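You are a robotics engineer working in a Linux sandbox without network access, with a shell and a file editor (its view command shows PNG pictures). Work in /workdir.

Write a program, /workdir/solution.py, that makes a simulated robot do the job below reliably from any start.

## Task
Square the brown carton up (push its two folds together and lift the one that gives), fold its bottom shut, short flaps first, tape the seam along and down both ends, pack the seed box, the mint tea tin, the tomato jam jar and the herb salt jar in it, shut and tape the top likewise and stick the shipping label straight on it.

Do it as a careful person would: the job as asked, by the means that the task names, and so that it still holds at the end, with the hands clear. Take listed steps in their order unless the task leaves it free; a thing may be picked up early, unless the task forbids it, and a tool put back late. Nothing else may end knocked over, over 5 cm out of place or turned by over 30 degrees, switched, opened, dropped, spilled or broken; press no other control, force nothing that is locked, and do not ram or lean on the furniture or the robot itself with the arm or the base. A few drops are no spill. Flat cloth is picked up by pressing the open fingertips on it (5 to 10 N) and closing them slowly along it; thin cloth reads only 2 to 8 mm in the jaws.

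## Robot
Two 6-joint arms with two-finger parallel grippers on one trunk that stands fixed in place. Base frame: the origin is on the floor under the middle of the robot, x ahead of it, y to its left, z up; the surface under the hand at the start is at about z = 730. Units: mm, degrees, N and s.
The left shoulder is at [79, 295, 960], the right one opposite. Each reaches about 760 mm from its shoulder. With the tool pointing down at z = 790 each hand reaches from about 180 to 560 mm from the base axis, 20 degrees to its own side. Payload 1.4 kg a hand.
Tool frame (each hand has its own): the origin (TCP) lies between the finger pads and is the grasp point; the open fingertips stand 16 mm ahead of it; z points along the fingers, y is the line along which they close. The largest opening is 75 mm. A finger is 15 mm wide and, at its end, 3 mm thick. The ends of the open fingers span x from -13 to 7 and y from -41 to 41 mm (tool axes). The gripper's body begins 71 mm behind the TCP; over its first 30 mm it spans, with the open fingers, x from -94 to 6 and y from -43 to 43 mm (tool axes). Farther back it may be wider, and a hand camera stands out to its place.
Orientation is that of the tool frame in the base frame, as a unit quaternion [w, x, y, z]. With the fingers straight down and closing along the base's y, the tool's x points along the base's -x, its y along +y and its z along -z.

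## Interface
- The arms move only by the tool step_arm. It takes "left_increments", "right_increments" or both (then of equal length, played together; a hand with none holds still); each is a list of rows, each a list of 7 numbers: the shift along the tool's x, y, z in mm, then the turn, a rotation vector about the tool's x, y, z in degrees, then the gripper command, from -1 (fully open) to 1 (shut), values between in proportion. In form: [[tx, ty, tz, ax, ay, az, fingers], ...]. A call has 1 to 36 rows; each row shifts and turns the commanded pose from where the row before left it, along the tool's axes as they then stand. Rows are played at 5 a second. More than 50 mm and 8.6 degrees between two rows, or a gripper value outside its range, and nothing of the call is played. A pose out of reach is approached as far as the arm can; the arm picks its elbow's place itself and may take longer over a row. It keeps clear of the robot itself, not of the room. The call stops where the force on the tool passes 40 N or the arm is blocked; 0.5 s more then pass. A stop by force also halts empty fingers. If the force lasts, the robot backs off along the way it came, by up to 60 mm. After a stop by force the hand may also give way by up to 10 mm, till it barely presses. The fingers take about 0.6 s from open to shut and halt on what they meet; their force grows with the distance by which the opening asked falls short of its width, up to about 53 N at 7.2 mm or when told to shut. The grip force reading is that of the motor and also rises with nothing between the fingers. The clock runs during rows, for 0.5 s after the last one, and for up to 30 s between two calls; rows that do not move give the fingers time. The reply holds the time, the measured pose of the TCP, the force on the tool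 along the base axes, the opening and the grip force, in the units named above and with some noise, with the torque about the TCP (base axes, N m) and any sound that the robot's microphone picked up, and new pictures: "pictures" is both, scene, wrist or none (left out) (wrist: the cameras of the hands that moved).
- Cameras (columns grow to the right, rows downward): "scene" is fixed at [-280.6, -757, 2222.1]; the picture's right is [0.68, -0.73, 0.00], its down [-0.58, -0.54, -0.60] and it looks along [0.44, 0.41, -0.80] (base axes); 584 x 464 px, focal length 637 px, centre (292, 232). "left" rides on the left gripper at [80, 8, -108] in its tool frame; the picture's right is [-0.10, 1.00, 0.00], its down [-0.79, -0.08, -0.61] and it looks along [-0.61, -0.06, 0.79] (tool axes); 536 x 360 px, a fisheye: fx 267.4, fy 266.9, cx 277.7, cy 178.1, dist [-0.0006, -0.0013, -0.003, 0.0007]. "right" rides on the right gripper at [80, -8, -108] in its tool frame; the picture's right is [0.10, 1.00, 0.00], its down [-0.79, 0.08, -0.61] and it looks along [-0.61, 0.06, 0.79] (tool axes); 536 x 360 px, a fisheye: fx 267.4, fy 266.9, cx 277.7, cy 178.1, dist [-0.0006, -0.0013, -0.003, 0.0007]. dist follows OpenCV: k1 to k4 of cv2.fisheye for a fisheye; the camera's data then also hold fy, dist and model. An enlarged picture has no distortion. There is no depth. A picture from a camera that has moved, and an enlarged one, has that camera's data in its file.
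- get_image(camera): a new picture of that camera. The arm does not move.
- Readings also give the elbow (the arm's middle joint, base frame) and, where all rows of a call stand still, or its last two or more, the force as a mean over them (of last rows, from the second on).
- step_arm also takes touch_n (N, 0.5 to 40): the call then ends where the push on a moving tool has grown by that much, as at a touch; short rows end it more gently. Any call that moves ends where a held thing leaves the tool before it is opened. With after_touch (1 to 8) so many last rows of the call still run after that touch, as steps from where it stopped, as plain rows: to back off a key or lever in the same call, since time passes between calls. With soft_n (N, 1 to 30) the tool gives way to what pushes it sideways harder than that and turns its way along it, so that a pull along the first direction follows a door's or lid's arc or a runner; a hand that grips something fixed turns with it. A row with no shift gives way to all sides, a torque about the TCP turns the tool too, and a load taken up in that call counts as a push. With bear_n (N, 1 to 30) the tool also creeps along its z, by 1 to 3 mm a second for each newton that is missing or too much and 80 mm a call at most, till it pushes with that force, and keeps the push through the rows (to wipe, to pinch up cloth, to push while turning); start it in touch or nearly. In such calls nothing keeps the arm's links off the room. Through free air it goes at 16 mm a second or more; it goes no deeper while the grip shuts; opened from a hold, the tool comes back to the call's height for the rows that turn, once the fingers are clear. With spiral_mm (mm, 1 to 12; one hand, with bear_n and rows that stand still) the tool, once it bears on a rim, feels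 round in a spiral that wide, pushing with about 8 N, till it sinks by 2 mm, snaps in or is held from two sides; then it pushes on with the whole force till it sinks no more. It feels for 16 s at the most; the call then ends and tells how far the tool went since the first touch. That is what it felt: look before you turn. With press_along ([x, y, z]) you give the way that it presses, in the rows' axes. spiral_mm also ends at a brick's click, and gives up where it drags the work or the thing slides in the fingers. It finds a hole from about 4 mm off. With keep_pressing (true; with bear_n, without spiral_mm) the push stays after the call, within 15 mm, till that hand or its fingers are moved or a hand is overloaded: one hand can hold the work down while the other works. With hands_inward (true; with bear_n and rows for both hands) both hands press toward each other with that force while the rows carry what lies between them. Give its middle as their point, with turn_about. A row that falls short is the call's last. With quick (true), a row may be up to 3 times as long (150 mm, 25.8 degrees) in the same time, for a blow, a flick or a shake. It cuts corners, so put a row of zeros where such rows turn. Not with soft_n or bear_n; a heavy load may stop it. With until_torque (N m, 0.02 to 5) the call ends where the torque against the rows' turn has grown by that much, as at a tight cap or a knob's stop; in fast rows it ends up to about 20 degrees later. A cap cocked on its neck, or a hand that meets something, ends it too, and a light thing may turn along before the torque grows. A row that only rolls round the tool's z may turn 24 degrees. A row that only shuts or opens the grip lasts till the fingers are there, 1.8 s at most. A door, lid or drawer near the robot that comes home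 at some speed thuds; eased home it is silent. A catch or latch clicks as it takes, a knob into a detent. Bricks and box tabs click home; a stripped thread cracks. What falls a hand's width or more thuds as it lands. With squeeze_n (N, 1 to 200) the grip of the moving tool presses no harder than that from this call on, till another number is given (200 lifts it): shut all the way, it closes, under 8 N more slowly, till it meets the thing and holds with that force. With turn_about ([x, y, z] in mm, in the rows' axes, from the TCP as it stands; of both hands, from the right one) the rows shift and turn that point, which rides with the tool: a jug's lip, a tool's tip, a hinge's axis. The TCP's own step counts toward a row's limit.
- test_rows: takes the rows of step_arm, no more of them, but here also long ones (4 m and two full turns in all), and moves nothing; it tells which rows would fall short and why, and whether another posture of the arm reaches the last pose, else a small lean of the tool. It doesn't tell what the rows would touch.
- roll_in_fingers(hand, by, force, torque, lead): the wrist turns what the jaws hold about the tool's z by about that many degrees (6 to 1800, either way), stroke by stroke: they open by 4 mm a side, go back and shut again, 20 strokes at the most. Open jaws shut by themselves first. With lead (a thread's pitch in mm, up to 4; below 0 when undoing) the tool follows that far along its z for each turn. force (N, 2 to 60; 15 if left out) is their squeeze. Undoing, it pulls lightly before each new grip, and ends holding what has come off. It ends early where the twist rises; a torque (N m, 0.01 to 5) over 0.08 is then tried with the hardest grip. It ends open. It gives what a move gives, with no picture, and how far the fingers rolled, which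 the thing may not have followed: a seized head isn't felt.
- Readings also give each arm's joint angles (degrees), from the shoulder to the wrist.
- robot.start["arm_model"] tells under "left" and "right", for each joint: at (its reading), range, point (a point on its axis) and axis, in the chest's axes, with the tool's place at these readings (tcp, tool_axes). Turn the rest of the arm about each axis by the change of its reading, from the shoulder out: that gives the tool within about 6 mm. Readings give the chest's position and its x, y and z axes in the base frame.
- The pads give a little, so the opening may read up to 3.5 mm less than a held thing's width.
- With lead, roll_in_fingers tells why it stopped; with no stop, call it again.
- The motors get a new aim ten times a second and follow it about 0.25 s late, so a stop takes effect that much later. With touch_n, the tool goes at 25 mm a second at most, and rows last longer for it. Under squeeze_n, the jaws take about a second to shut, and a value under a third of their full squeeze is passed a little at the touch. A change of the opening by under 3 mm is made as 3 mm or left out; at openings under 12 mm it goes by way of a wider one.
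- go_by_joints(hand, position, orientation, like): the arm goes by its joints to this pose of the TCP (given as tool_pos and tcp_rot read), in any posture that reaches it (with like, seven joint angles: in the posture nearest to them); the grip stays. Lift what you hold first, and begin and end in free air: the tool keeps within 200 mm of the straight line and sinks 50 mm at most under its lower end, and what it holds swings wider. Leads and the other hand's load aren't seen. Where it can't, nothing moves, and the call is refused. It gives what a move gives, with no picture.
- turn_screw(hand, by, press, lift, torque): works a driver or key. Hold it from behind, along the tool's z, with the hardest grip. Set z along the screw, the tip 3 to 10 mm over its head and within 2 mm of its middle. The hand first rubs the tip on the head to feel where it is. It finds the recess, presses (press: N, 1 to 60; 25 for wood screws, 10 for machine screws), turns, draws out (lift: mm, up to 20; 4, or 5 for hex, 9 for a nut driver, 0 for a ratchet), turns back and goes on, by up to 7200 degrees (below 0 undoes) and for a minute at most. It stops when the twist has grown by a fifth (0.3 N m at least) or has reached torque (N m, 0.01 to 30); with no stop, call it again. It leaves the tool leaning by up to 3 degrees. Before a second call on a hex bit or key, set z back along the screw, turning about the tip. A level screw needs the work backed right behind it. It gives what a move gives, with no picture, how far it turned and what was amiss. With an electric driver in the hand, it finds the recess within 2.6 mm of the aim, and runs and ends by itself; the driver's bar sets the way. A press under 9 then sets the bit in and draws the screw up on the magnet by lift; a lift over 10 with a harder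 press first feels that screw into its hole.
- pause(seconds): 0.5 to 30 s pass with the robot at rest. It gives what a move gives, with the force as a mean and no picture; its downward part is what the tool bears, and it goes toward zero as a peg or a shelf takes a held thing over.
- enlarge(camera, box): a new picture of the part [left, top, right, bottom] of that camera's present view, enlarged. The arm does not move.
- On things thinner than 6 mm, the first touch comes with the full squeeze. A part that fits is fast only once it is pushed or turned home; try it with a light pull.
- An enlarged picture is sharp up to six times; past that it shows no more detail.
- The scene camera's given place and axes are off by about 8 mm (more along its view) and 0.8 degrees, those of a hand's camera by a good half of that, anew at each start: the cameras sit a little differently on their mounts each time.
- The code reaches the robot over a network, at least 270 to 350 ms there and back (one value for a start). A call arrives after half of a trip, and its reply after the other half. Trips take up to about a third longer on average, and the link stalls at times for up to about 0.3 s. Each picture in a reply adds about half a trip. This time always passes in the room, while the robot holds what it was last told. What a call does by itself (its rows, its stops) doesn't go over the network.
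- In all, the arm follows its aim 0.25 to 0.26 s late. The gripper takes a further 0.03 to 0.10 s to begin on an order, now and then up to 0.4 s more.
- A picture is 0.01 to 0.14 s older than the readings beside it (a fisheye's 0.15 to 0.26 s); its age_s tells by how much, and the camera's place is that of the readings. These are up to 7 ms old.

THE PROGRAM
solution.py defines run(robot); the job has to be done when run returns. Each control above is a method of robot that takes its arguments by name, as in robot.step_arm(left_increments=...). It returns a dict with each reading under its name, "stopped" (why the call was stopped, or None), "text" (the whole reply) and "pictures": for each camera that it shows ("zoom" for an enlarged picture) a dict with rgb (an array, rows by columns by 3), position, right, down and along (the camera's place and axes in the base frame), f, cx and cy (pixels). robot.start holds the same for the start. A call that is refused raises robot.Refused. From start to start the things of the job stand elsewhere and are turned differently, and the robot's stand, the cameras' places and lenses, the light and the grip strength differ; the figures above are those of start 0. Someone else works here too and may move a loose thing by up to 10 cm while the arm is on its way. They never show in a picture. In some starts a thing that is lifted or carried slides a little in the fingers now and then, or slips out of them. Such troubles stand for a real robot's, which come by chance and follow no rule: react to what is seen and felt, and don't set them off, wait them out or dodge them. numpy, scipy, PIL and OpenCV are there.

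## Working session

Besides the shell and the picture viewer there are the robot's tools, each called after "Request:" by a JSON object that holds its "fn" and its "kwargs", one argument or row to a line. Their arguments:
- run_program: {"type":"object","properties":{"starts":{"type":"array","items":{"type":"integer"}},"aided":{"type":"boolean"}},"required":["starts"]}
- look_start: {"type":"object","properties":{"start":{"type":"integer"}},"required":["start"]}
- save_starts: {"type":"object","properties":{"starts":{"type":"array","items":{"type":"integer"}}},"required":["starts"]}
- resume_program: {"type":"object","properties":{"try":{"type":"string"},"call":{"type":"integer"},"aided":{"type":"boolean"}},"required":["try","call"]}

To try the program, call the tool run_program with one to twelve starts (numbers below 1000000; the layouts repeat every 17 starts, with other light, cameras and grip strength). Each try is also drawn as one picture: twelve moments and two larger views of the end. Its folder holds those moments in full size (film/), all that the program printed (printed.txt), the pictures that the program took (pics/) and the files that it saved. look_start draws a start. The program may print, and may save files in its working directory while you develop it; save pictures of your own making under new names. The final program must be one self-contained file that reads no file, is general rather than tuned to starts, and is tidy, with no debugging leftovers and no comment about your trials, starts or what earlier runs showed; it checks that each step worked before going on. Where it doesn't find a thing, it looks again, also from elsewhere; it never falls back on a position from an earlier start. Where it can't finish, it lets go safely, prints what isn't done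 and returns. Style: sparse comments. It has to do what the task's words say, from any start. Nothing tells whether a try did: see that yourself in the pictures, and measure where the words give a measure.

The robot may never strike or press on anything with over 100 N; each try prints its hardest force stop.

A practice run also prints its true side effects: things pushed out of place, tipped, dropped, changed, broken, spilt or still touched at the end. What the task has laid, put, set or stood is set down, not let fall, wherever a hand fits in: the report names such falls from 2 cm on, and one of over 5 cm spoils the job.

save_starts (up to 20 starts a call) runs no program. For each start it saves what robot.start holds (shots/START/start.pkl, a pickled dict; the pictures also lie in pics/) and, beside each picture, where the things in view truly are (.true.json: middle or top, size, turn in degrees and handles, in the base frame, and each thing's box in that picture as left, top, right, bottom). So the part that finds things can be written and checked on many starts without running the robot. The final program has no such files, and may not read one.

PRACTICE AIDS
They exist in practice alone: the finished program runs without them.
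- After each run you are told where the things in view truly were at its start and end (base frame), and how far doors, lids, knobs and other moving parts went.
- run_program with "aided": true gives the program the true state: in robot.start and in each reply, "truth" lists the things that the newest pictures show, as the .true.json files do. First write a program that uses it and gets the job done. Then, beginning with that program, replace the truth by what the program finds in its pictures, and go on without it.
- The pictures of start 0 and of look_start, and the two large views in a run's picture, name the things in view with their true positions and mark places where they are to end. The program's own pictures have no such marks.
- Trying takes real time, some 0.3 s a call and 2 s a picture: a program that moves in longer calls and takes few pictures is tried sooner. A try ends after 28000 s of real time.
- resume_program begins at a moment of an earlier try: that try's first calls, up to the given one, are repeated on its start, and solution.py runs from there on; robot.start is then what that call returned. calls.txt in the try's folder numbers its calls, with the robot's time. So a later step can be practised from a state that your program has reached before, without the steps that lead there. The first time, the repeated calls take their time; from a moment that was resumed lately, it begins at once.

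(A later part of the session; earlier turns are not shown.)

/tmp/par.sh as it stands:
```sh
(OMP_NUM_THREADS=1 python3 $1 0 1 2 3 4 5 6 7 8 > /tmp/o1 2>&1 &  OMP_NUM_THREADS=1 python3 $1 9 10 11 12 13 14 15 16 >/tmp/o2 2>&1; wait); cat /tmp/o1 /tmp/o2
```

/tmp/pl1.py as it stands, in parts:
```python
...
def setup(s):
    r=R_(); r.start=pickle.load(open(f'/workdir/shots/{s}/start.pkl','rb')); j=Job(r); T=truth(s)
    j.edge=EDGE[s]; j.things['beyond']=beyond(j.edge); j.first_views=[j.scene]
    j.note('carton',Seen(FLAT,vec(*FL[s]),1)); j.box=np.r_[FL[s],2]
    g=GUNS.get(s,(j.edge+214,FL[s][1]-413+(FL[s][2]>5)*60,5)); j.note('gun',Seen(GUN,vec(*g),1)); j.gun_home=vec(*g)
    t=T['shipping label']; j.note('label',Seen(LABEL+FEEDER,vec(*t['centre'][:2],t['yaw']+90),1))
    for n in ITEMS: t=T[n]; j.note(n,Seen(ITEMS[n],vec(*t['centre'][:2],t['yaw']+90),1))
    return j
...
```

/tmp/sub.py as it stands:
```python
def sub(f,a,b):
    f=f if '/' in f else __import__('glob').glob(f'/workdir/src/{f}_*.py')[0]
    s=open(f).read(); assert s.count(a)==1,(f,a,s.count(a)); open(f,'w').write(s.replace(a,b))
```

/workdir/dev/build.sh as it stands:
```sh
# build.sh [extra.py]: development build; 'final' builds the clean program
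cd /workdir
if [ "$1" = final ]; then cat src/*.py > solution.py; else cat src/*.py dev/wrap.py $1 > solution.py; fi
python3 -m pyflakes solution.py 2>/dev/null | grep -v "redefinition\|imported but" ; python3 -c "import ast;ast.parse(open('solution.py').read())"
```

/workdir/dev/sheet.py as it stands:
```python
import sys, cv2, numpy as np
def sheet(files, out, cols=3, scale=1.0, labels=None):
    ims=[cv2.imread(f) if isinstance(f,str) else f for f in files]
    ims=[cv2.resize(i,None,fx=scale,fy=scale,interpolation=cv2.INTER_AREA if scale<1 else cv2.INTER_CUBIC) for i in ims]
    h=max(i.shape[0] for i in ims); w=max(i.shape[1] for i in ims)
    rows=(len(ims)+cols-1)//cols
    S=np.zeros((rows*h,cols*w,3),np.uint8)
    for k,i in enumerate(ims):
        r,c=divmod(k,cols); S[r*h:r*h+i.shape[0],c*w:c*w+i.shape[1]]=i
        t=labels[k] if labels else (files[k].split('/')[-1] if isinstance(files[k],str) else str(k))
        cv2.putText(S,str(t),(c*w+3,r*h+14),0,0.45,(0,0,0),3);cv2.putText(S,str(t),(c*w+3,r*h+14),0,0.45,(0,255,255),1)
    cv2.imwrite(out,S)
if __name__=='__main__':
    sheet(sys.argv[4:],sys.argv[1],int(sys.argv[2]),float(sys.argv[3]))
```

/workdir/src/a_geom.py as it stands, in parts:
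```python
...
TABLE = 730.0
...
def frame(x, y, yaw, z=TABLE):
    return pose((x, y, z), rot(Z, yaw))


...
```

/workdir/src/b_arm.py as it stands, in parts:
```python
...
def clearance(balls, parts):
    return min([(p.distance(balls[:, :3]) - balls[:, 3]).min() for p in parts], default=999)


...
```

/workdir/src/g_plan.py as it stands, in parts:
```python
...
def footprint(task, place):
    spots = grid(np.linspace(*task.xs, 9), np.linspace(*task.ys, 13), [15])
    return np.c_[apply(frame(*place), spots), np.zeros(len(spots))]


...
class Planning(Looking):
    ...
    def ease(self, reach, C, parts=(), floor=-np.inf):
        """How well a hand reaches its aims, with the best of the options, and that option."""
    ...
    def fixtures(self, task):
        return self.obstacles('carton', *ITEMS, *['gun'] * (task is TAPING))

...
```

```bash
cd /workdir; cat src/i_carton.py src/j_tape.py src/k_job.py
```

```text
# ---------------------------------------------------------------- the carton

class Building(Handling):
    def both(self, aim, steps, **options):
        self.move(**{h: [aim(h, *step) for step in steps] for h in SIDE}, **options)

    def approach(self, aims, opening=0):
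        for h in ('right', 'left'):
            self.travel(h, aims[h], opening)

    def locate_lying(self, place, *squares, hands=()):
        found = self.locate(on_side, [np.r_[place[:3], s] for s in squares], (20, 20, 8, 1 if squares == (2,) else 10), hands)
        return frame(*found[:3])

    def slide_flat(self):
        """Drag the flat carton, with both fingertips pressed on it, to where it can be opened."""
        for _ in range(4):
            goal = self.place_for(SQUARING, 0, self.box, self.obstacles('carton'))
            if distance(goal, self.box) < 8:
                return
            C, D = frame(*self.box[:3]), frame(*goal)
            tilt = {r.hand: self.option(r, blend(C, D, 0.5)) for r in SLIDING}
            way = {h: unit((tip_on_flat(D, h).T - tip_on_flat(C, h).T)[:2, 3]) for h in SIDE}
            aim = lambda h, t, force, drag, up: tip_on_flat(blend(C, D, t), h, force, drag * way[h], up, tilt[h])
            self.approach({h: aim(h, 0, 0, 0, 70) for h in SIDE})
            self.both(aim, [(0, 0, 0, 15)])
            self.both(aim, [(0, 0, 0, 0), (0, 9, 0, 0)], mm=6, hold=2)
            self.both(aim, [(t, 9, 4, 0) for t in (0, 0.25, 0.5, 0.75, 1)], mm=7, hold=2)
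            self.both(aim, [(1, 0, 0, 0), (1, 0, 0, 60)], mm=10)
            self.locate_lying(goal, 2)

    def open_up(self, force):
        """Push the folds together, lift the left one till the carton gives, and bend it over till it stays square."""
        C = frame(*self.box[:3])
        left, right = (lambda *a, h=h: tip_at_fold(C, h, *a) for h in SIDE)
        folds = lambda h, *k: tips_at_folds(C, *k)[h == 'right']
        self.approach({'left': left(124, 75, 15), 'right': right(-283, 75, 8)})
        self.move(left=left(124, 8, 15), right=right(-283, 8, 8), hold=2)
        self.move(left=left(124, 2, 15), right=[right(-283, 0, 8), right(-283, 0, 8, (0, -12))], mm=5, hold=2)
        self.move(left=left(100, 2, 15), mm=5, hold=2)
        self.move(left=left(106, 2, 15, (-10, 0)), right=right(-283, 0, 8, (7, -12)), mm=5, hold=2)
        self.move(left=[left(106, 20, 18, (-10, 0.5)), left(104, 45, 33, (-10, 0))], mm=5, deg=3, hold=1)
        self.move(left=left(104, 45, 33, (-force, -0.11 * force)), right=right(-283, 0, 8, (0.7 * force, -12)), mm=4, hold=4)
        self.both(folds, OPENING[:-1], mm=6, deg=3, hold=2)
        if np.linalg.norm(self.tip('left') - self.tip('right')) < 362:
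            self.both(folds, OPENING[-1:] + OVERFOLD, mm=8, deg=3, hold=3)
            self.both(folds, UNFOLD, mm=8, deg=3)
            self.move(left=left(150, 120, 36), right=right(-230, 200, 10))
        else:
            self.both(folds, OPENING[2::-1], mm=8, deg=3)
            self.move(left=[left(106, 4, 15), left(126, 4, 15), left(126, 75, 15)], right=[right(-283, 2, 8), right(-290, 4, 8), right(-290, 75, 8)], mm=10)

    def square_up(self):
        for force in (28, 31, 34, 31):
            self.slide_flat()
            try:
                self.open_up(force)
            except Trouble as trouble:
                print(f'opening the carton: {trouble}')
                self.rise(*SIDE, by=90)
            self.locate_lying(planar(frame(*self.box[:3]) @ SQUARED), 90, 2, hands=['right'])
            if abs(self.box[3] - 90) < 8:
                return
        raise Trouble('the carton does not stay square')

    def stand_up(self):
        """Lift the tube by its upper bottom flap and stand it on its top flaps."""
        start, parts = frame(*self.box[:3]), self.obstacles('carton')
        place = self.place_for(STANDING_UP, ON_FLAPS, self.box, parts, False)
        end = frame(*place)
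        whole = lambda _, slant: TAKING_UP.aims(start, slant) + [raising_grip(start, end, *k, slant) for k in RAISING[4:] + LOWERING]
        slant = self.option(TAKING_UP._replace(aims=whole), None)
        grip = lambda *k, back=0: raising_grip(start, end, *k, slant, back)
        self.park('right')
        self.travel('left', raising_entry(start, slant, 75), 75)
        self.move(left=raising_entry(start, slant), mm=15, hold=2)
        self.move(left=grip(*RAISING[0]), mm=7, hold=3, openings={'left': (60, 45, 30, 15, 0)})
        self.move(left=[grip(*k) for k in RAISING[1:-1]], mm=18, hold=1)
        self.move(left=grip(*RAISING[-1]), mm=8, hold=2)
        self.jaws('left', 24)
        self.move(left=[grip(*k) for k in LOWERING], mm=10, hold=1)
        self.jaws('left', 45)
        self.move(left=grip(90, 1, 80, 20, back=65), mm=15)
        self.top = ON_FLAPS
        self.locate_standing(place, OPEN, hands=['left'])

    def fold_short(self):
        C, most = self.crease_frame(), 115 if self.top == ON_FLAPS else 105
        lean = {h: self.option(SHORT_FLAPS[h], C) for h in SIDE}
        push = lambda h, angle, force: short_push(C, h, angle, lean[h], force)
        self.approach({h: shifted(push(h, -20, 0).T, 35 * Z) for h in SIDE})
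        self.both(push, [(-18, 0)], mm=15, hold=1)
        self.both(push, [(0, 0), (12, 4), (30, 5), (45, 5), (60, 5), (75, 5), (90, 5), (most, 5)], mm=10, hold=2)
        self.both(push, [(80, 0), (50, 0), (25, 0)], mm=12)
        self.rise(*SIDE, by=40)
        self.locate_standing(self.box, BEGUN, hands=['left'])

    def fold_long(self):
        """While the right hand holds the short flaps down, the left folds the back flap; then the front flap."""
        C = self.crease_frame()
        tilt = self.option(PINCHING, C)
        pinch = lambda angle, back=0, up=0: back_pinch(C, angle, tilt, back, up)
        self.travel('right', iron(C, 110), 0)
        self.travel('left', pinch(-4, 55), 18)
        self.move(left=pinch(-4), right=iron(C, 55), mm=15, hold=1)
        self.jaws('left', 0, squeeze_n=200)
        self.move(left=pinch(0), right=iron(C, -8), mm=10, hold=2)
        self.move(left=[pinch(a) for a in (10, 20, 30, 45)], mm=8, deg=5, hold=1)
        self.move(right=[iron(C, 40), iron(C, 85)], mm=15)
        self.move(left=[pinch(a) for a in (55, 65, 77)], right=[iron(C, 85), back_press(C, 70), back_press(C, 50)], mm=15, deg=5, hold=1)
        self.move(right=back_press(C, 13), mm=8, hold=2)
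        self.jaws('left', 14)
        self.move(left=pinch(77, 50), mm=15)
        self.move(right=[back_press(C, CARD), back_press(C, CARD, (-3, 0, -24))], left=[pinch(77, 55, 25), shifted(pinch(40, 55, 55).T, C[:3, :3] @ (-60, 0, 0))], openings={'left': [44]})
        self.move(left=[front_hook(C, -10, 60, y=120), front_hook(C, -10, 50)])
        self.move(left=front_hook(C, -10), mm=12, hold=2)
        pushes = ((0, 0, 0), (10, 6, 3), (20, 6, 3), (30, 4, 5), (45, 4, 5), (60, 2, 6), (75, 2, 6), (90, 0, 12), (90, 0, 22))
        self.move(left=[front_hook(C, a, 0, (along, 0, -down)) for a, along, down in pushes], mm=8, hold=3)
        self.move(right=back_press(C, 75), left=[front_hook(C, 90), front_hook(C, 90, 75)], mm=10)
        self.locate_standing(self.box, TENT, OPEN)

    def fold_shut(self):
        self.fold_short()
        self.fold_long()

    def hold_sides(self, C, x, z, turns):
        aim = lambda h, *k: side_grip(C, h, x, z, turns[h], *k)
        self.approach({h: aim(h, 32) for h in SIDE})
        self.both(aim, [(0,)], mm=10, hold=1)
        self.both(aim, [(0, 11)], mm=10, hold=2)

    def settle(self, task, *flaps):
        """Move the standing carton, between two fingertips, to a place that suits the task."""
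        for _ in range(3):
            goal = self.place_for(task, self.top, self.box, self.obstacles('carton', *self.packed, *['gun'] * (task is TAPING)))
            if distance(goal, self.box) < 8:
                return
            C, D = self.crease_frame(), frame(*goal, TABLE + self.top)
            first, last = ({h: self.option(CARRYING[h], F) for h in SIDE} for F in (C, D))
            lift = 0 if self.packed else 10
            aim = lambda h, t, up, *k: side_grip(blend(C, D, t), h, 0, up - 34, first[h] + t * (last[h] - first[h]), *k)
            self.hold_sides(C, 0, -34, first)
            self.both(aim, [(t, lift, 0, 11) for t in (0, 0.33, 0.67, 1)] + [(1, 0, 0, 11)], mm=10, deg=5, hold=2)
            self.both(aim, [(1, 0, 0), (1, 5, 32)], mm=10)
            for name in self.packed:
                self.things[name] = placed(self.things[name], D @ inv(C))
            self.locate_standing(goal, *flaps)

    def turn_over(self):
        """Two quarter turns: lifted off centre between two fingertips, the carton swings round by its weight."""
        self.settle(TURNING_OVER, SHUT)
        C = self.crease_frame()
        turns = {h: self.option(TURNING[h], C) for h in SIDE}
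        aim = lambda h, x, z, *k: side_grip(C, h, x, z, turns[h], *k)
        self.hold_sides(C, *PIVOTS[0][0], turns)
        for path, then in zip(PIVOTS, ([(*PIVOTS[1][0], 20), (*PIVOTS[1][0], 0)], [(0, -20, 45)])):
            self.both(aim, [(*path[0], 0, 11)], mm=10, hold=2)
            self.both(aim, [(*p, 0, 11) for p in path[1:-1]], mm=10, hold=3)
            self.both(aim, [(*path[-1], 0, 11)], mm=10, hold=2)
            self.both(aim, [(*path[-1], 0), (*path[-1], 22)] + then, mm=10, hold=1)
        self.top = ON_BOTTOM
        self.locate_standing(self.box, OPEN, hands=['right'])


# ---------------------------------------------------------------- tape

GUN_WEIGHT, GUN_CENTRE, HANDLE = 4.5, vec(10, 0, 29), 22


def gun_grip(tilt):
    """The grip for moving the gun about on the table, with the camera towards the handle's end."""
    return pose((-70, -17, 27), pointing(0, tilt))


def gun_reach(grip_of, options, *frames):
    return Reach('right', lambda _, o: [shifted(G @ grip_of(o), up * Z) for G in frames for up in (0, 80)], options, 50)


class Taping(Building):
    def take_gun(self, grip):
        """Grip the gun where it lies; False if it is not where it was taken to be."""
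        G = frame(*self.known['gun'].place)
        self.travel('right', shifted(G @ grip, 85 * Z), 60, hold=2)
        old, self.heard = self.known['gun'].place, []
        G = self.find_again('gun', self.glance(corners_of(self.things['gun']), ['right']), 'right')
        if distance(self.known['gun'].place, old) > 20:
            return False
        self.move(right=[shifted(G @ grip, 40 * Z), G @ grip], mm=15, hold=2)
        self.jaws('right', 45, 35, 27, 20, 10, 0, squeeze_n=200)
        self.check_grip('right', HANDLE)
        del self.things['gun']
        self.grip = grip
        self.right.load, self.right.carried = [(GUN_WEIGHT * Z, apply(inv(grip), GUN_CENTRE))], balls_at(inv(grip), GUN_BALLS)
        return True

    def lay_gun(self, place):
        T = frame(*place) @ self.grip
        self.move(right=shifted(T, 12 * Z), mm=15, hold=1)
        self.move(right=T, mm=5, hold=1)
        self.check_grip('right', HANDLE)
        self.right.release()
        self.move(right=T, hold=1)
        self.jaws('right', 55)
        self.note('gun', Seen(GUN, vec(*place), 1))
        self.move(right=shifted(T, 85 * Z), mm=18)

    def shift_gun(self, place):
        G, goal = frame(*self.known['gun'].place), frame(*place)
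        grip = gun_grip(self.ease(gun_reach(gun_grip, (0, 12, 24, 34), G, goal), None, self.obstacles('gun'))[1])
        if self.take_gun(grip):
            self.move(right=shifted(self.right.now(), 15 * Z), mm=8)
            self.lay_gun(place)

    def ready_place(self):
        """Where the gun has to lie to be taken with the camera towards its roller, as taping needs."""
        here, parts, best = self.known['gun'].place, self.obstacles('gun'), (-np.inf, None)
        G = frame(*here)
        places = [planar(shifted(G @ frame(-20, 0, wrap(yaw - here[2]), 0) @ pose(20 * X), (dx, dy, 0)))
                  for dx, dy, yaw in grid(range(-150, 91, 30), range(-60, 121, 30), range(0, 81, 8))]
        for place in [here] + sorted(places, key=lambda p: distance(p, here)):
            cost, F = distance(place, here) / 80 + 3 * (place is not here), frame(*place)
            least = min(AMPLE, clearance(balls_at(F, GUN_BALLS), parts) / 3, (place[0] - self.edge - 75) / 3, (place[1] - self.gun_home[1] + 45) / 3)
            for reach in (gun_reach(lambda _: GUN_GRIP, [0], F), gun_reach(gun_grip, (0, 12, 24, 34), F))[:1 + (place is not here)]:
                if least - cost > best[0]:
                    least = min(least, self.ease(reach, None, parts, best[0] + cost)[0])
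            best = max(best, (least - cost, place), key=lambda b: b[0])
        return best[1]

    def gun_lost(self):
        place = apply(self.right.now() @ inv(self.grip), GUN_CENTRE)
        self.right.release()
        self.jaws('right', 60, hold=1)
        self.rise('right', by=max(TABLE + 150 - self.tip('right')[2], 20))
        self.seek('gun', self.look('right', around(place, 150, 50) + 20 * Z, 2, (300, 420)), True)

    def with_gun(self, action):
        """Repeat the action until it reports success, picking the gun up again if it falls."""
        for _ in range(6):
            try:
                if action():
                    return
            except Slipped as slip:
                print(f'tape gun: {slip}')
                self.gun_lost()
        raise Trouble('the tape gun could not be handled')

    def fetch_gun(self):
        place = self.ready_place()
        if distance(place, self.known['gun'].place) > 1:
            return self.shift_gun(place)
        if self.take_gun(GUN_GRIP):
            self.gun_rest = self.known['gun'].place
            self.move(right=shifted(self.right.now(), 50 * Z), mm=12)
            self.travel('right', roller_at(self.crease_frame(), -185, -35, 115), hold=3, speed=0.7)
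            self.check_grip('right', HANDLE)
            self.check_gun()
            return True

    def check_gun(self):
        """Measure how the gun sits in the hand."""
        held = self.right.now() @ inv(GUN_GRIP)
        offset = lambda v: pose(GUN_GRIP[:3, 3]) @ pose(v[:3], spin(v[3:])) @ pose(-GUN_GRIP[:3, 3])
        points = corners_of(placed(GUN, held))
        found = fit(lambda v: placed(GUN, held @ offset(v)), np.zeros(6), self.glance(points, ['left']), (5, 3, 5, 2, 4, 2), (20, 10, 5), 6)
        self.measured = found

    def return_gun(self):
        if len(self.right.carried):
            self.travel('right', shifted(frame(*self.gun_rest) @ self.grip, 50 * Z), speed=0.7)
            self.lay_gun(self.gun_rest)
        return True

    def gun_back_home(self):
        off = np.subtract(self.known['gun'].place, self.gun_home)
        if np.linalg.norm(off[:2]) < 20 and abs(wrap(off[2])) < 10:
            return True
        self.shift_gun(self.gun_home)
        self.find_again('gun', self.glance(corners_of(self.things['gun']), ['right']), 'right')

    def lay_tape(self):
        """One strip, up the right end, along the seam and down the left end; True if it ran through uncut."""
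        C = self.crease_frame()
        tilt, way = self.option(BRIDGING, C), self.option(PINNING, C)
        roller = lambda y, z, slope, along=0, down=0: roller_at(C, y, z, slope, (along, -down), self.grip)
        height = lambda: self.tip('right', apply(inv(self.grip), ROLLER))[2]
        self.travel('left', bridge(C, 75, tilt), 60)
        self.move(left=bridge(C, 25, tilt), mm=8)
        self.move(left=[bridge(C, 10, tilt, 10), bridge(C, 0, tilt, 21)], mm=6, hold=2, openings={'left': [40]})
        self.move(right=roller(-150, -55, 120), mm=15, deg=4, hold=1)
        self.move(right=[roller(-130.5, -55, 120), roller(-130.5, -55, 120, 6)], mm=5, hold=2)
        self.heard = []
        self.move(right=roller(-130.5, -5, 115, 5), mm=8, deg=4)
        self.move(right=[roller(-118.5 - 12 * cos(a), 12 * sin(a), 115 - a / 6, 5 * cos(a), 8 * sin(a)) for a in (0, 20, 45, 70, 90)], mm=4, deg=4, hold=2)
        self.move(right=[roller(y, 12, 85, 0, 9) for y in (-100, -70, -30)], mm=6, deg=3, hold=2)
        self.move(left=bridge(C, 45, tilt), mm=12)
        self.move(left=corner_pin(C, 40, way), openings={'left': [0]})
        self.move(left=corner_pin(C, 2, way), mm=10, hold=1)
        self.move(left=corner_pin(C, 2, way, 14), mm=8, hold=1)
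        self.move(right=[roller(40, 12, 70, 2, 8), roller(100, 12, 39, 3, 5)], mm=10, deg=4, hold=2)
        level = height()
        for y in range(110, 153, 6):
            self.move(right=roller(y, 12, 39, 3, 5), mm=5, hold=2)
            if height() < level - 5:
                break
        self.move(right=roller(130, -8, 39, -4, 3), mm=5, hold=2)
        self.move(right=roller(130, -45, 39, -5, 3), mm=5)
        whole, self.heard = any('rip' in s for s in self.heard) and not any('snap' in s for s in self.heard), []
        self.move(right=roller(130, -58, 39, -5, 3), mm=5, hold=2)
        self.move(right=roller(130, -58, 54, -5, 3), mm=5, deg=4, hold=2)
        self.move(right=[roller(162, -50, 54), roller(162, 40, 75)], mm=15, deg=4)
        self.move(right=roller(-190, 45, 110), left=[corner_pin(C, 30, way), corner_pin(C, 70, way)])
        return whole

    def tape(self):
        self.settle(TAPING, TENT)
        self.park('left')
        for _ in range(3):
            self.with_gun(self.fetch_gun)
            whole = self.lay_tape()
            self.with_gun(self.return_gun)
            self.locate_standing(self.box, SHUT, TENT)
            if whole and min(self.box[4], self.box[6]) > 80:
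                return
        raise Trouble('the tape does not hold')


# ---------------------------------------------------------------- the label, and the whole job

LABEL_ARC = ((18, 55), (9, 35), (3, 15), (0, 2))


def label_press(F, x, up, force=0):
    return touch(F, (x, 0, up), pointing(0, 50), vec(7, 0, 16), (0, 0, -force))


def label_pin(F, up, azimuth, force=0):
    return touch(F, (42, 0, up), pointing(azimuth, 20), vec(7, 0, 16), (0, 0, -force))


class Job(Taping):
    def __init__(self, robot):
        super().__init__(robot)
        self.packed = set()

    def get_ready(self):
        self.survey()
        self.box, self.gun_home = np.r_[self.known['carton'].place, 2], self.known['gun'].place
        self.clear_room()

    def stick_label(self):
        C = self.crease_frame()
        seat = lambda _, o: [label_pinch(label_seat(C, o[0]), o[1], *k) for k in ((18, 90), (0, 2), (-45, 30))] + [label_press(label_seat(C, o[0]), x, 0, 8) for x in (-45, 25)]
        side, tilt = self.option(Reach('left', seat, list(itertools.product((-1, 1), (63, 68, 58))), 10), C)
        self.travel('left', label_pinch(frame(*self.known['label'].place, TABLE + 75), tilt, -60, 60), 30, hold=2)
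        views = [self.view('left')]
        found = fit(at(LABEL), self.known['label'].place, views, (15, 15, 12), (18, 8, 3), 6, 'dark')
        F, P = frame(*found.values, TABLE + 75), label_seat(C, side)
        self.move(left=label_pinch(F, tilt, -35, 5), hold=1)
        self.move(left=label_pinch(F, tilt), mm=8, hold=2)
        self.jaws('left', 0, hold=4, squeeze_n=200)
        self.move(left=label_pinch(F, tilt, 0, 40), mm=5)
        self.move(left=label_pinch(F, tilt, 0, 125), mm=10)
        self.move(left=label_pinch(P, tilt, 18, 100), hold=3)
        self.move(left=[label_pinch(P, tilt, *k) for k in LABEL_ARC], mm=4, hold=2)
        azimuth = self.option(Reach('right', lambda _, a: [label_pin(P, 50, a), label_pin(P, 0, a, 8)], (120, 90, 150, 60)), C)
        self.travel('right', label_pin(P, 50, azimuth), 0)
        self.move(right=[label_pin(P, 0, azimuth), label_pin(P, 0, azimuth, 10)], mm=8, hold=1)
        self.move(left=label_pinch(P, tilt, 0, 7), hold=3, openings={'left': [10]})
        self.move(left=label_pinch(P, tilt, -25, 8), mm=4, hold=1)
        self.move(left=label_pinch(P, tilt, -45, 40), mm=8)
        self.move(right=label_pin(P, 70, azimuth), mm=12)
        self.park('right')
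        self.move(left=label_press(P, -48, 25), openings={'left': [50]})
        for x in (-48, -20, 10, 45):
            self.move(left=[label_press(P, x, 12), label_press(P, x, 0), label_press(P, x, 0, 8), label_press(P, x, 0), label_press(P, x, 12)], mm=6)
        self.rise('left')

    def let_go(self):
        self.park(*SIDE)

    def steps(self):
        return [
            ('find the things and make room', self.get_ready),
            ('square the carton up', self.square_up),
            ('stand it bottom up', self.stand_up),
            ('fold the bottom shut', self.fold_shut),
            ('tape the bottom', self.tape),
            ('turn the carton upright', self.turn_over),
            ('pack the items', lambda: (self.settle(FOLDING, OPEN), self.pack())),
            ('fold the top shut', lambda: (self.locate_standing(self.box, OPEN, hands=['right']), self.fold_shut())),
            ('tape the top', self.tape),
            ('put the tape gun back', lambda: self.with_gun(self.gun_back_home)),
            ('stick the label on', self.stick_label),
        ]


def run(robot):
    job = Job(robot)
    steps = job.steps()
    try:
        while steps:
            steps[0][1]()
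            del steps[0]
    except (Trouble, robot.Refused) as trouble:
        print(f'Stopped: {trouble}. Not done: {", ".join(what for what, _ in steps)}.')
    job.let_go()
```

```bash
cd /workdir; cat /tmp/pl1.py; cat /tmp/dry2.py
```

```text
exec(open('/workdir/dev/off.py').read())
from layouts import truth
EDGE=[220,230,330,180,230,330,330,230,275,280,180,330,280,130,230,240,180]
FL=[(470,-60,10),(439,-191,20),(514,-158,-6),(360,-37,0),(410,-137,0),(510,-87,0),(468,-92,16),(407,-204,13),(460,-137,0),(453,-174,2),(360,-237,0),(510,-87,0),(460,-37,0),(255,-105,29),(336,-209,3),(397,-143,33),(335,-155,-10)]
GUNS={4:(444,-550,5),2:(596,-534,-11),6:(556,-453,-3),10:(394,-650,5),13:(345,-527,22),15:(505,-469,-4)}
def setup(s):
    r=R_(); r.start=pickle.load(open(f'/workdir/shots/{s}/start.pkl','rb')); j=Job(r); T=truth(s)
    j.edge=EDGE[s]; j.things['beyond']=beyond(j.edge); j.first_views=[j.scene]
    j.note('carton',Seen(FLAT,vec(*FL[s]),1)); j.box=np.r_[FL[s],2]
    g=GUNS.get(s,(j.edge+214,FL[s][1]-413+(FL[s][2]>5)*60,5)); j.note('gun',Seen(GUN,vec(*g),1)); j.gun_home=vec(*g)
    t=T['shipping label']; j.note('label',Seen(LABEL+FEEDER,vec(*t['centre'][:2],t['yaw']+90),1))
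    for n in ITEMS: t=T[n]; j.note(n,Seen(ITEMS[n],vec(*t['centre'][:2],t['yaw']+90),1))
    return j
TASKS=((SQUARING, 0), (STANDING_UP, ON_FLAPS), (TAPING, ON_FLAPS), (TURNING_OVER, ON_FLAPS), (FOLDING, ON_BOTTOM), (TAPING, ON_BOTTOM))
if __name__=='__main__':
  for s in map(int,sys.argv[1:]):
    j=setup(s); t=time.time(); taken=j.work_room()
    print(s,'e',j.edge,*['%d,%d,%d:%.0f'%(*j.plan[id(k),top],j.suited(k,top,j.plan[id(k),top],j.fixtures(k))) for k,top in TASKS],'| way:',[n[:4] for n in ITEMS if clearance(taken,j.things[n])<10],'t%.0f'%(time.time()-t),flush=True)
exec(open('/workdir/solution.py').read())
import os; os.chdir('/tmp')
class Fake:
    Refused=Exception
    def __init__(s,n):
        s.start=pickle.load(open(f'/workdir/shots/{n}/start.pkl','rb')); m=Motion(s); s.T={h:a.read for h,a in m.arms.items()}; s.m=m; s.rows=0
        s.mount={h:inv(s.T[h])@View(s.start['pictures'][h]).T for h in SIDE}
    def step_arm(s,**k):
        r=dict(s.start)
        for h in SIDE:
            for row in k.get(h+'_increments',[]):
                assert np.linalg.norm(row[:3])<=50 and np.linalg.norm(row[3:6])<=8.6
                s.T[h]=s.T[h]@pose(row[:3],spin(row[3:6])); s.rows+=1
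                assert s.m.arms[h].solve(s.T[h])[1]>-0.5,(h,s.m.arms[h].solve(s.T[h]))
            v=np.radians(rotvec(s.T[h][:3,:3])); a=np.linalg.norm(v); r[h+'_tcp_rot']=[np.cos(a/2),*unit(v)*np.sin(a/2)]; r[h+'_tool_pos']=s.T[h][:3,3]
        return r
    def get_image(s,camera):
        p=dict(s.start['pictures'][camera]); T=s.T[camera]@s.mount[camera]; p.update(position=T[:3,3],right=T[:3,0],along=T[:3,2]); return {'pictures':{camera:p}}
for n in map(int,sys.argv[1:]):
    f=Fake(n); run(f); print(n,'rows',f.rows)
```

```bash
cd /workdir; cat dev/off.py; cat /tmp/t.py; cat > /tmp/pl2.py <<'E'
__name__='x'
exec(open('/tmp/pl1.py').read())
def why(j,task,top,place):
    parts=j.fixtures(task); g=footprint(task,place); C=frame(*place,TABLE+top)
    print(place,'ground',{n:round(clearance(g,p)) for n,p in j.things.items() if n not in ITEMS and n!='carton'},'edge',round(g[:,0].min()+task.overhang-j.edge),[ (round(j.ease(r,C,parts)[0]),round(j.ease(r,C,[])[0])) for r in task.reaches])
for s in (8,9):
    j=setup(s); print(s,j.known['label'].place,j.known['gun'].place)
    for p in ((425,-150,31),(440,-120,31),(440,-150,36),(455,-135,31),(425,-120,26)): why(j,TAPING,ON_BOTTOM,p)
j=setup(13); print(j.known['label'].place,j.known['gun'].place)
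for p in ((320,-150,-8),(350,-150,0),(380,-135,0),(380,-105,0),(350,-105,8)): why(j,SQUARING,0,p)
E
sh dev/build.sh /tmp/t.py; python3 /tmp/pl2.py
```

```text
import glob
exec(''.join(open(f).read() for f in sorted(glob.glob('/workdir/src/*.py'))))
import pickle,sys,time; sys.path.insert(0,'/workdir/dev')
from sheet import sheet
np.set_printoptions(precision=1,suppress=True,linewidth=170)
class R_: pass
def load(run):
    r=R_(); r.start,L=pickle.load(open(f'/workdir/runs/{run}/log.pkl','rb')); j=Looking(r); V=[]; T={t['name']:t for t in r.start.get('truth',[])}
    for n,k,rep in L:
        T.update({t['name']:t for t in rep.get('truth',[])})
        if n=='step_arm':
            j.take(rep)
            for h in SIDE:
                if h+'_increments' in k: j.arms[h].opening=(1-k[h+'_increments'][-1][6])*37.5
        elif n=='get_image':
            V.append(j.view(k['camera'],rep['pictures'][k['camera']])); V[-1].truth={t['name']:t for t in rep.get('truth',[])}
    return j,V,T
def draw(v,shapes,around='plain',scale=1):
    im=np.ascontiguousarray((v.image*210).clip(0,255).astype(np.uint8)[...,::-1]); im=cv2.resize(im,None,fx=scale,fy=scale,interpolation=cv2.INTER_CUBIC)
    for parts in shapes:
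        i,l,o=contour(parts,v,5)
        for p in v.project(points_on(parts,i,l)): cv2.circle(im,((p+.5)*scale).astype(int).tolist(),0,(0,0,255),1)
        for p in Edges(parts,v,5,10,around).pixels: cv2.circle(im,((p+.5)*scale).astype(int).tolist(),1,(0,255,0),-1)
    return im
def cal(s):
    j,V,T=load(f'060_start{s}'); e,g=pickle.load(open(f'/tmp/cal{s}.pkl','rb'))
    for h,a in j.arms.items(): a.set_errors(e[h])
    for v in V: v.follow()
    c=T['brown carton']; G=frame(*g)@inv(frame(*c['centre'][:2],c['yaw']+90))
    return j,V,T,g,G
def crop(v,p,r,size=220,shapes=(),around='plain'):
    u=v.project(vec(*p)); d=np.linalg.norm(v.T[:3,3]-p); k=size/2/(r*v.f[0]/d)
    im=(v.image*210).clip(0,255).astype(np.uint8)[...,::-1]
    im=cv2.warpAffine(im,np.array([[k,0,size/2-k*u[0]],[0,k,size/2-k*u[1]]]),(size,size),flags=cv2.INTER_CUBIC)
    for parts in shapes:
        i,l,o=contour(parts,v,3)
        for q in v.project(points_on(parts,i,l)): cv2.circle(im,((q-u)*k+size/2).astype(int).tolist(),0,(255,0,255),1)
        for q in Edges(parts,v,4,6,around).pixels: cv2.circle(im,((q-u)*k+size/2).astype(int).tolist(),1,(0,255,0),-1)
    return im
def best_views(V,p,n):
    return sorted([v for v in V if v.shows('plain',vec(*p)[None])[1][0]>0.9],key=lambda v:np.linalg.norm(v.T[:3,3]-p))[:n]
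def run(robot):
    g=Log(robot); j=Looking(g); t=time.time()
    try:
        views,guess=j.survey(); print(guess,time.time()-t)
    finally: pickle.dump((robot.start,g.L),open('log.pkl','wb'))
8 [595. 128.   0.] [ 489. -550.    5.]
(425, -150, 31) ground {'beyond': 138, 'gun': 213, 'label': 113} edge 9 [(8, 8), (8, 8), (8, 8), (8, 8), (8, 8)]
(440, -120, 31) ground {'beyond': 123, 'gun': 234, 'label': 96} edge 24 [(8, 8), (6, 6), (8, 8), (8, 8), (8, 8)]
(440, -150, 36) ground {'beyond': 118, 'gun': 201, 'label': 108} edge 19 [(5, 5), (8, 8), (8, 8), (8, 8), (8, 8)]
(455, -135, 31) ground {'beyond': 108, 'gun': 216, 'label': 93} edge 39 [(8, 8), (6, 6), (8, 8), (8, 8), (8, 8)]
(425, -120, 26) ground {'beyond': 143, 'gun': 246, 'label': 100} edge 14 [(8, 8), (-2, -2), (8, 8), (8, 8), (8, 8)]
9 [659.  65.  -8.] [ 494. -587.    5.]
(425, -150, 31) ground {'beyond': 143, 'gun': 248, 'label': 123} edge 4 [(8, 8), (8, 8), (8, 8), (8, 8), (8, 8)]
(440, -120, 31) ground {'beyond': 128, 'gun': 271, 'label': 103} edge 19 [(8, 8), (6, 6), (8, 8), (8, 8), (8, 8)]
(440, -150, 36) ground {'beyond': 123, 'gun': 239, 'label': 114} edge 14 [(5, 5), (8, 8), (8, 8), (8, 8), (8, 8)]
(455, -135, 31) ground {'beyond': 113, 'gun': 253, 'label': 100} edge 34 [(8, 8), (6, 6), (8, 8), (8, 8), (8, 8)]
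(425, -120, 26) ground {'beyond': 148, 'gun': 282, 'label': 111} edge 9 [(8, 8), (-2, -2), (8, 8), (8, 8), (8, 8)]
[452. 114.  10.] [ 345. -527.   22.]
(320, -150, -8) ground {'beyond': 86, 'gun': 17, 'label': 83} edge 52 [(4, 4), (5, 8), (7, 8)]
(350, -150, 0) ground {'beyond': 71, 'gun': 28, 'label': 77} edge 119 [(8, 8), (2, 8), (-4, 8)]
(380, -135, 0) ground {'beyond': 42, 'gun': 43, 'label': 67} edge 149 [(8, 8), (-11, 8), (2, 8)]
(380, -105, 0) ground {'beyond': 42, 'gun': 73, 'label': 38} edge 149 [(8, 8), (-11, 8), (8, 8)]
(350, -105, 8) ground {'beyond': 35, 'gun': 71, 'label': 28} edge 104 [(8, 8), (-3, 8), (8, 8)]
```

```bash
cd /workdir; cat > /tmp/e.py <<'E'
exec(open('/tmp/sub.py').read())
sub('g','''                break
        return best

    def option''','''                break
        return best if best[1] is not None else (-np.inf, None)

    def option''')
E
python3 /tmp/e.py; sh /tmp/par.sh /tmp/pl1.py
```

```text
0 e 220 455,-15,8:8 440,-75,8:8 440,-75,41:8 440,-75,16:8 485,-120,0:8 470,-120,36:8 | way: ['toma'] t8
1 e 230 410,-150,16:8 410,-165,8:8 410,-165,31:8 410,-165,16:8 425,-195,-8:8 380,-180,26:8 | way: ['seed', 'toma'] t4
2 e 330 500,-165,0:8 455,-165,0:8 500,-120,41:8 500,-120,16:8 500,-120,0:8 500,-105,41:8 | way: ['toma'] t7
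3 e 180 360,-37,0:4 440,-75,8:8 440,-75,41:8 440,-75,16:8 485,-135,0:8 425,-135,31:8 | way: [] t12
4 e 230 410,-137,0:8 410,-165,0:8 410,-165,31:8 410,-165,16:8 425,-195,-8:8 380,-180,26:8 | way: ['seed'] t4
5 e 330 510,-87,0:8 470,-135,0:8 500,-120,41:8 500,-120,16:8 500,-120,0:8 500,-105,41:8 | way: [] t5
6 e 330 470,-75,8:8 470,-120,0:8 500,-120,41:8 500,-120,16:8 500,-120,0:8 500,-105,41:8 | way: ['toma'] t5
7 e 230 410,-165,8:8 410,-195,0:8 380,-195,26:8 380,-195,16:8 410,-225,-8:8 380,-180,26:8 | way: [] t6
8 e 275 460,-137,0:8 455,-165,0:8 440,-195,31:8 440,-195,16:8 455,-210,0:8 440,-165,31:8 | way: ['toma'] t5
9 e 280 453,-174,2:8 440,-195,0:8 440,-195,31:8 440,-195,16:8 455,-210,0:8 440,-165,31:8 | way: [] t4
10 e 180 360,-237,0:8 365,-255,0:8 365,-255,26:8 365,-255,16:8 395,-270,0:8 380,-180,26:8 | way: ['seed'] t2
11 e 330 510,-87,0:8 470,-135,0:8 500,-120,41:8 500,-120,16:8 500,-120,0:8 500,-105,41:8 | way: [] t6
12 e 280 460,-37,0:8 440,-75,8:8 440,-75,41:8 440,-75,16:8 485,-135,0:8 470,-135,36:8 | way: ['mint'] t8
13 e 130 335,-120,16:5 365,-165,0:8 350,-180,26:8 350,-180,16:8 395,-240,-8:8 380,-180,26:8 | way: ['mint'] t9
14 e 230 350,-210,0:8 350,-240,0:8 380,-240,26:8 380,-240,16:8 410,-270,8:8 380,-180,26:8 | way: ['seed'] t3
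15 e 240 395,-105,16:8 410,-135,8:8 410,-165,31:8 410,-165,16:8 425,-195,-8:8 425,-150,31:8 | way: ['seed'] t5
16 e 180 335,-155,-10:7 335,-195,0:8 335,-195,26:8 335,-195,16:8 380,-255,-8:8 380,-180,26:8 | way: ['seed'] t6
```

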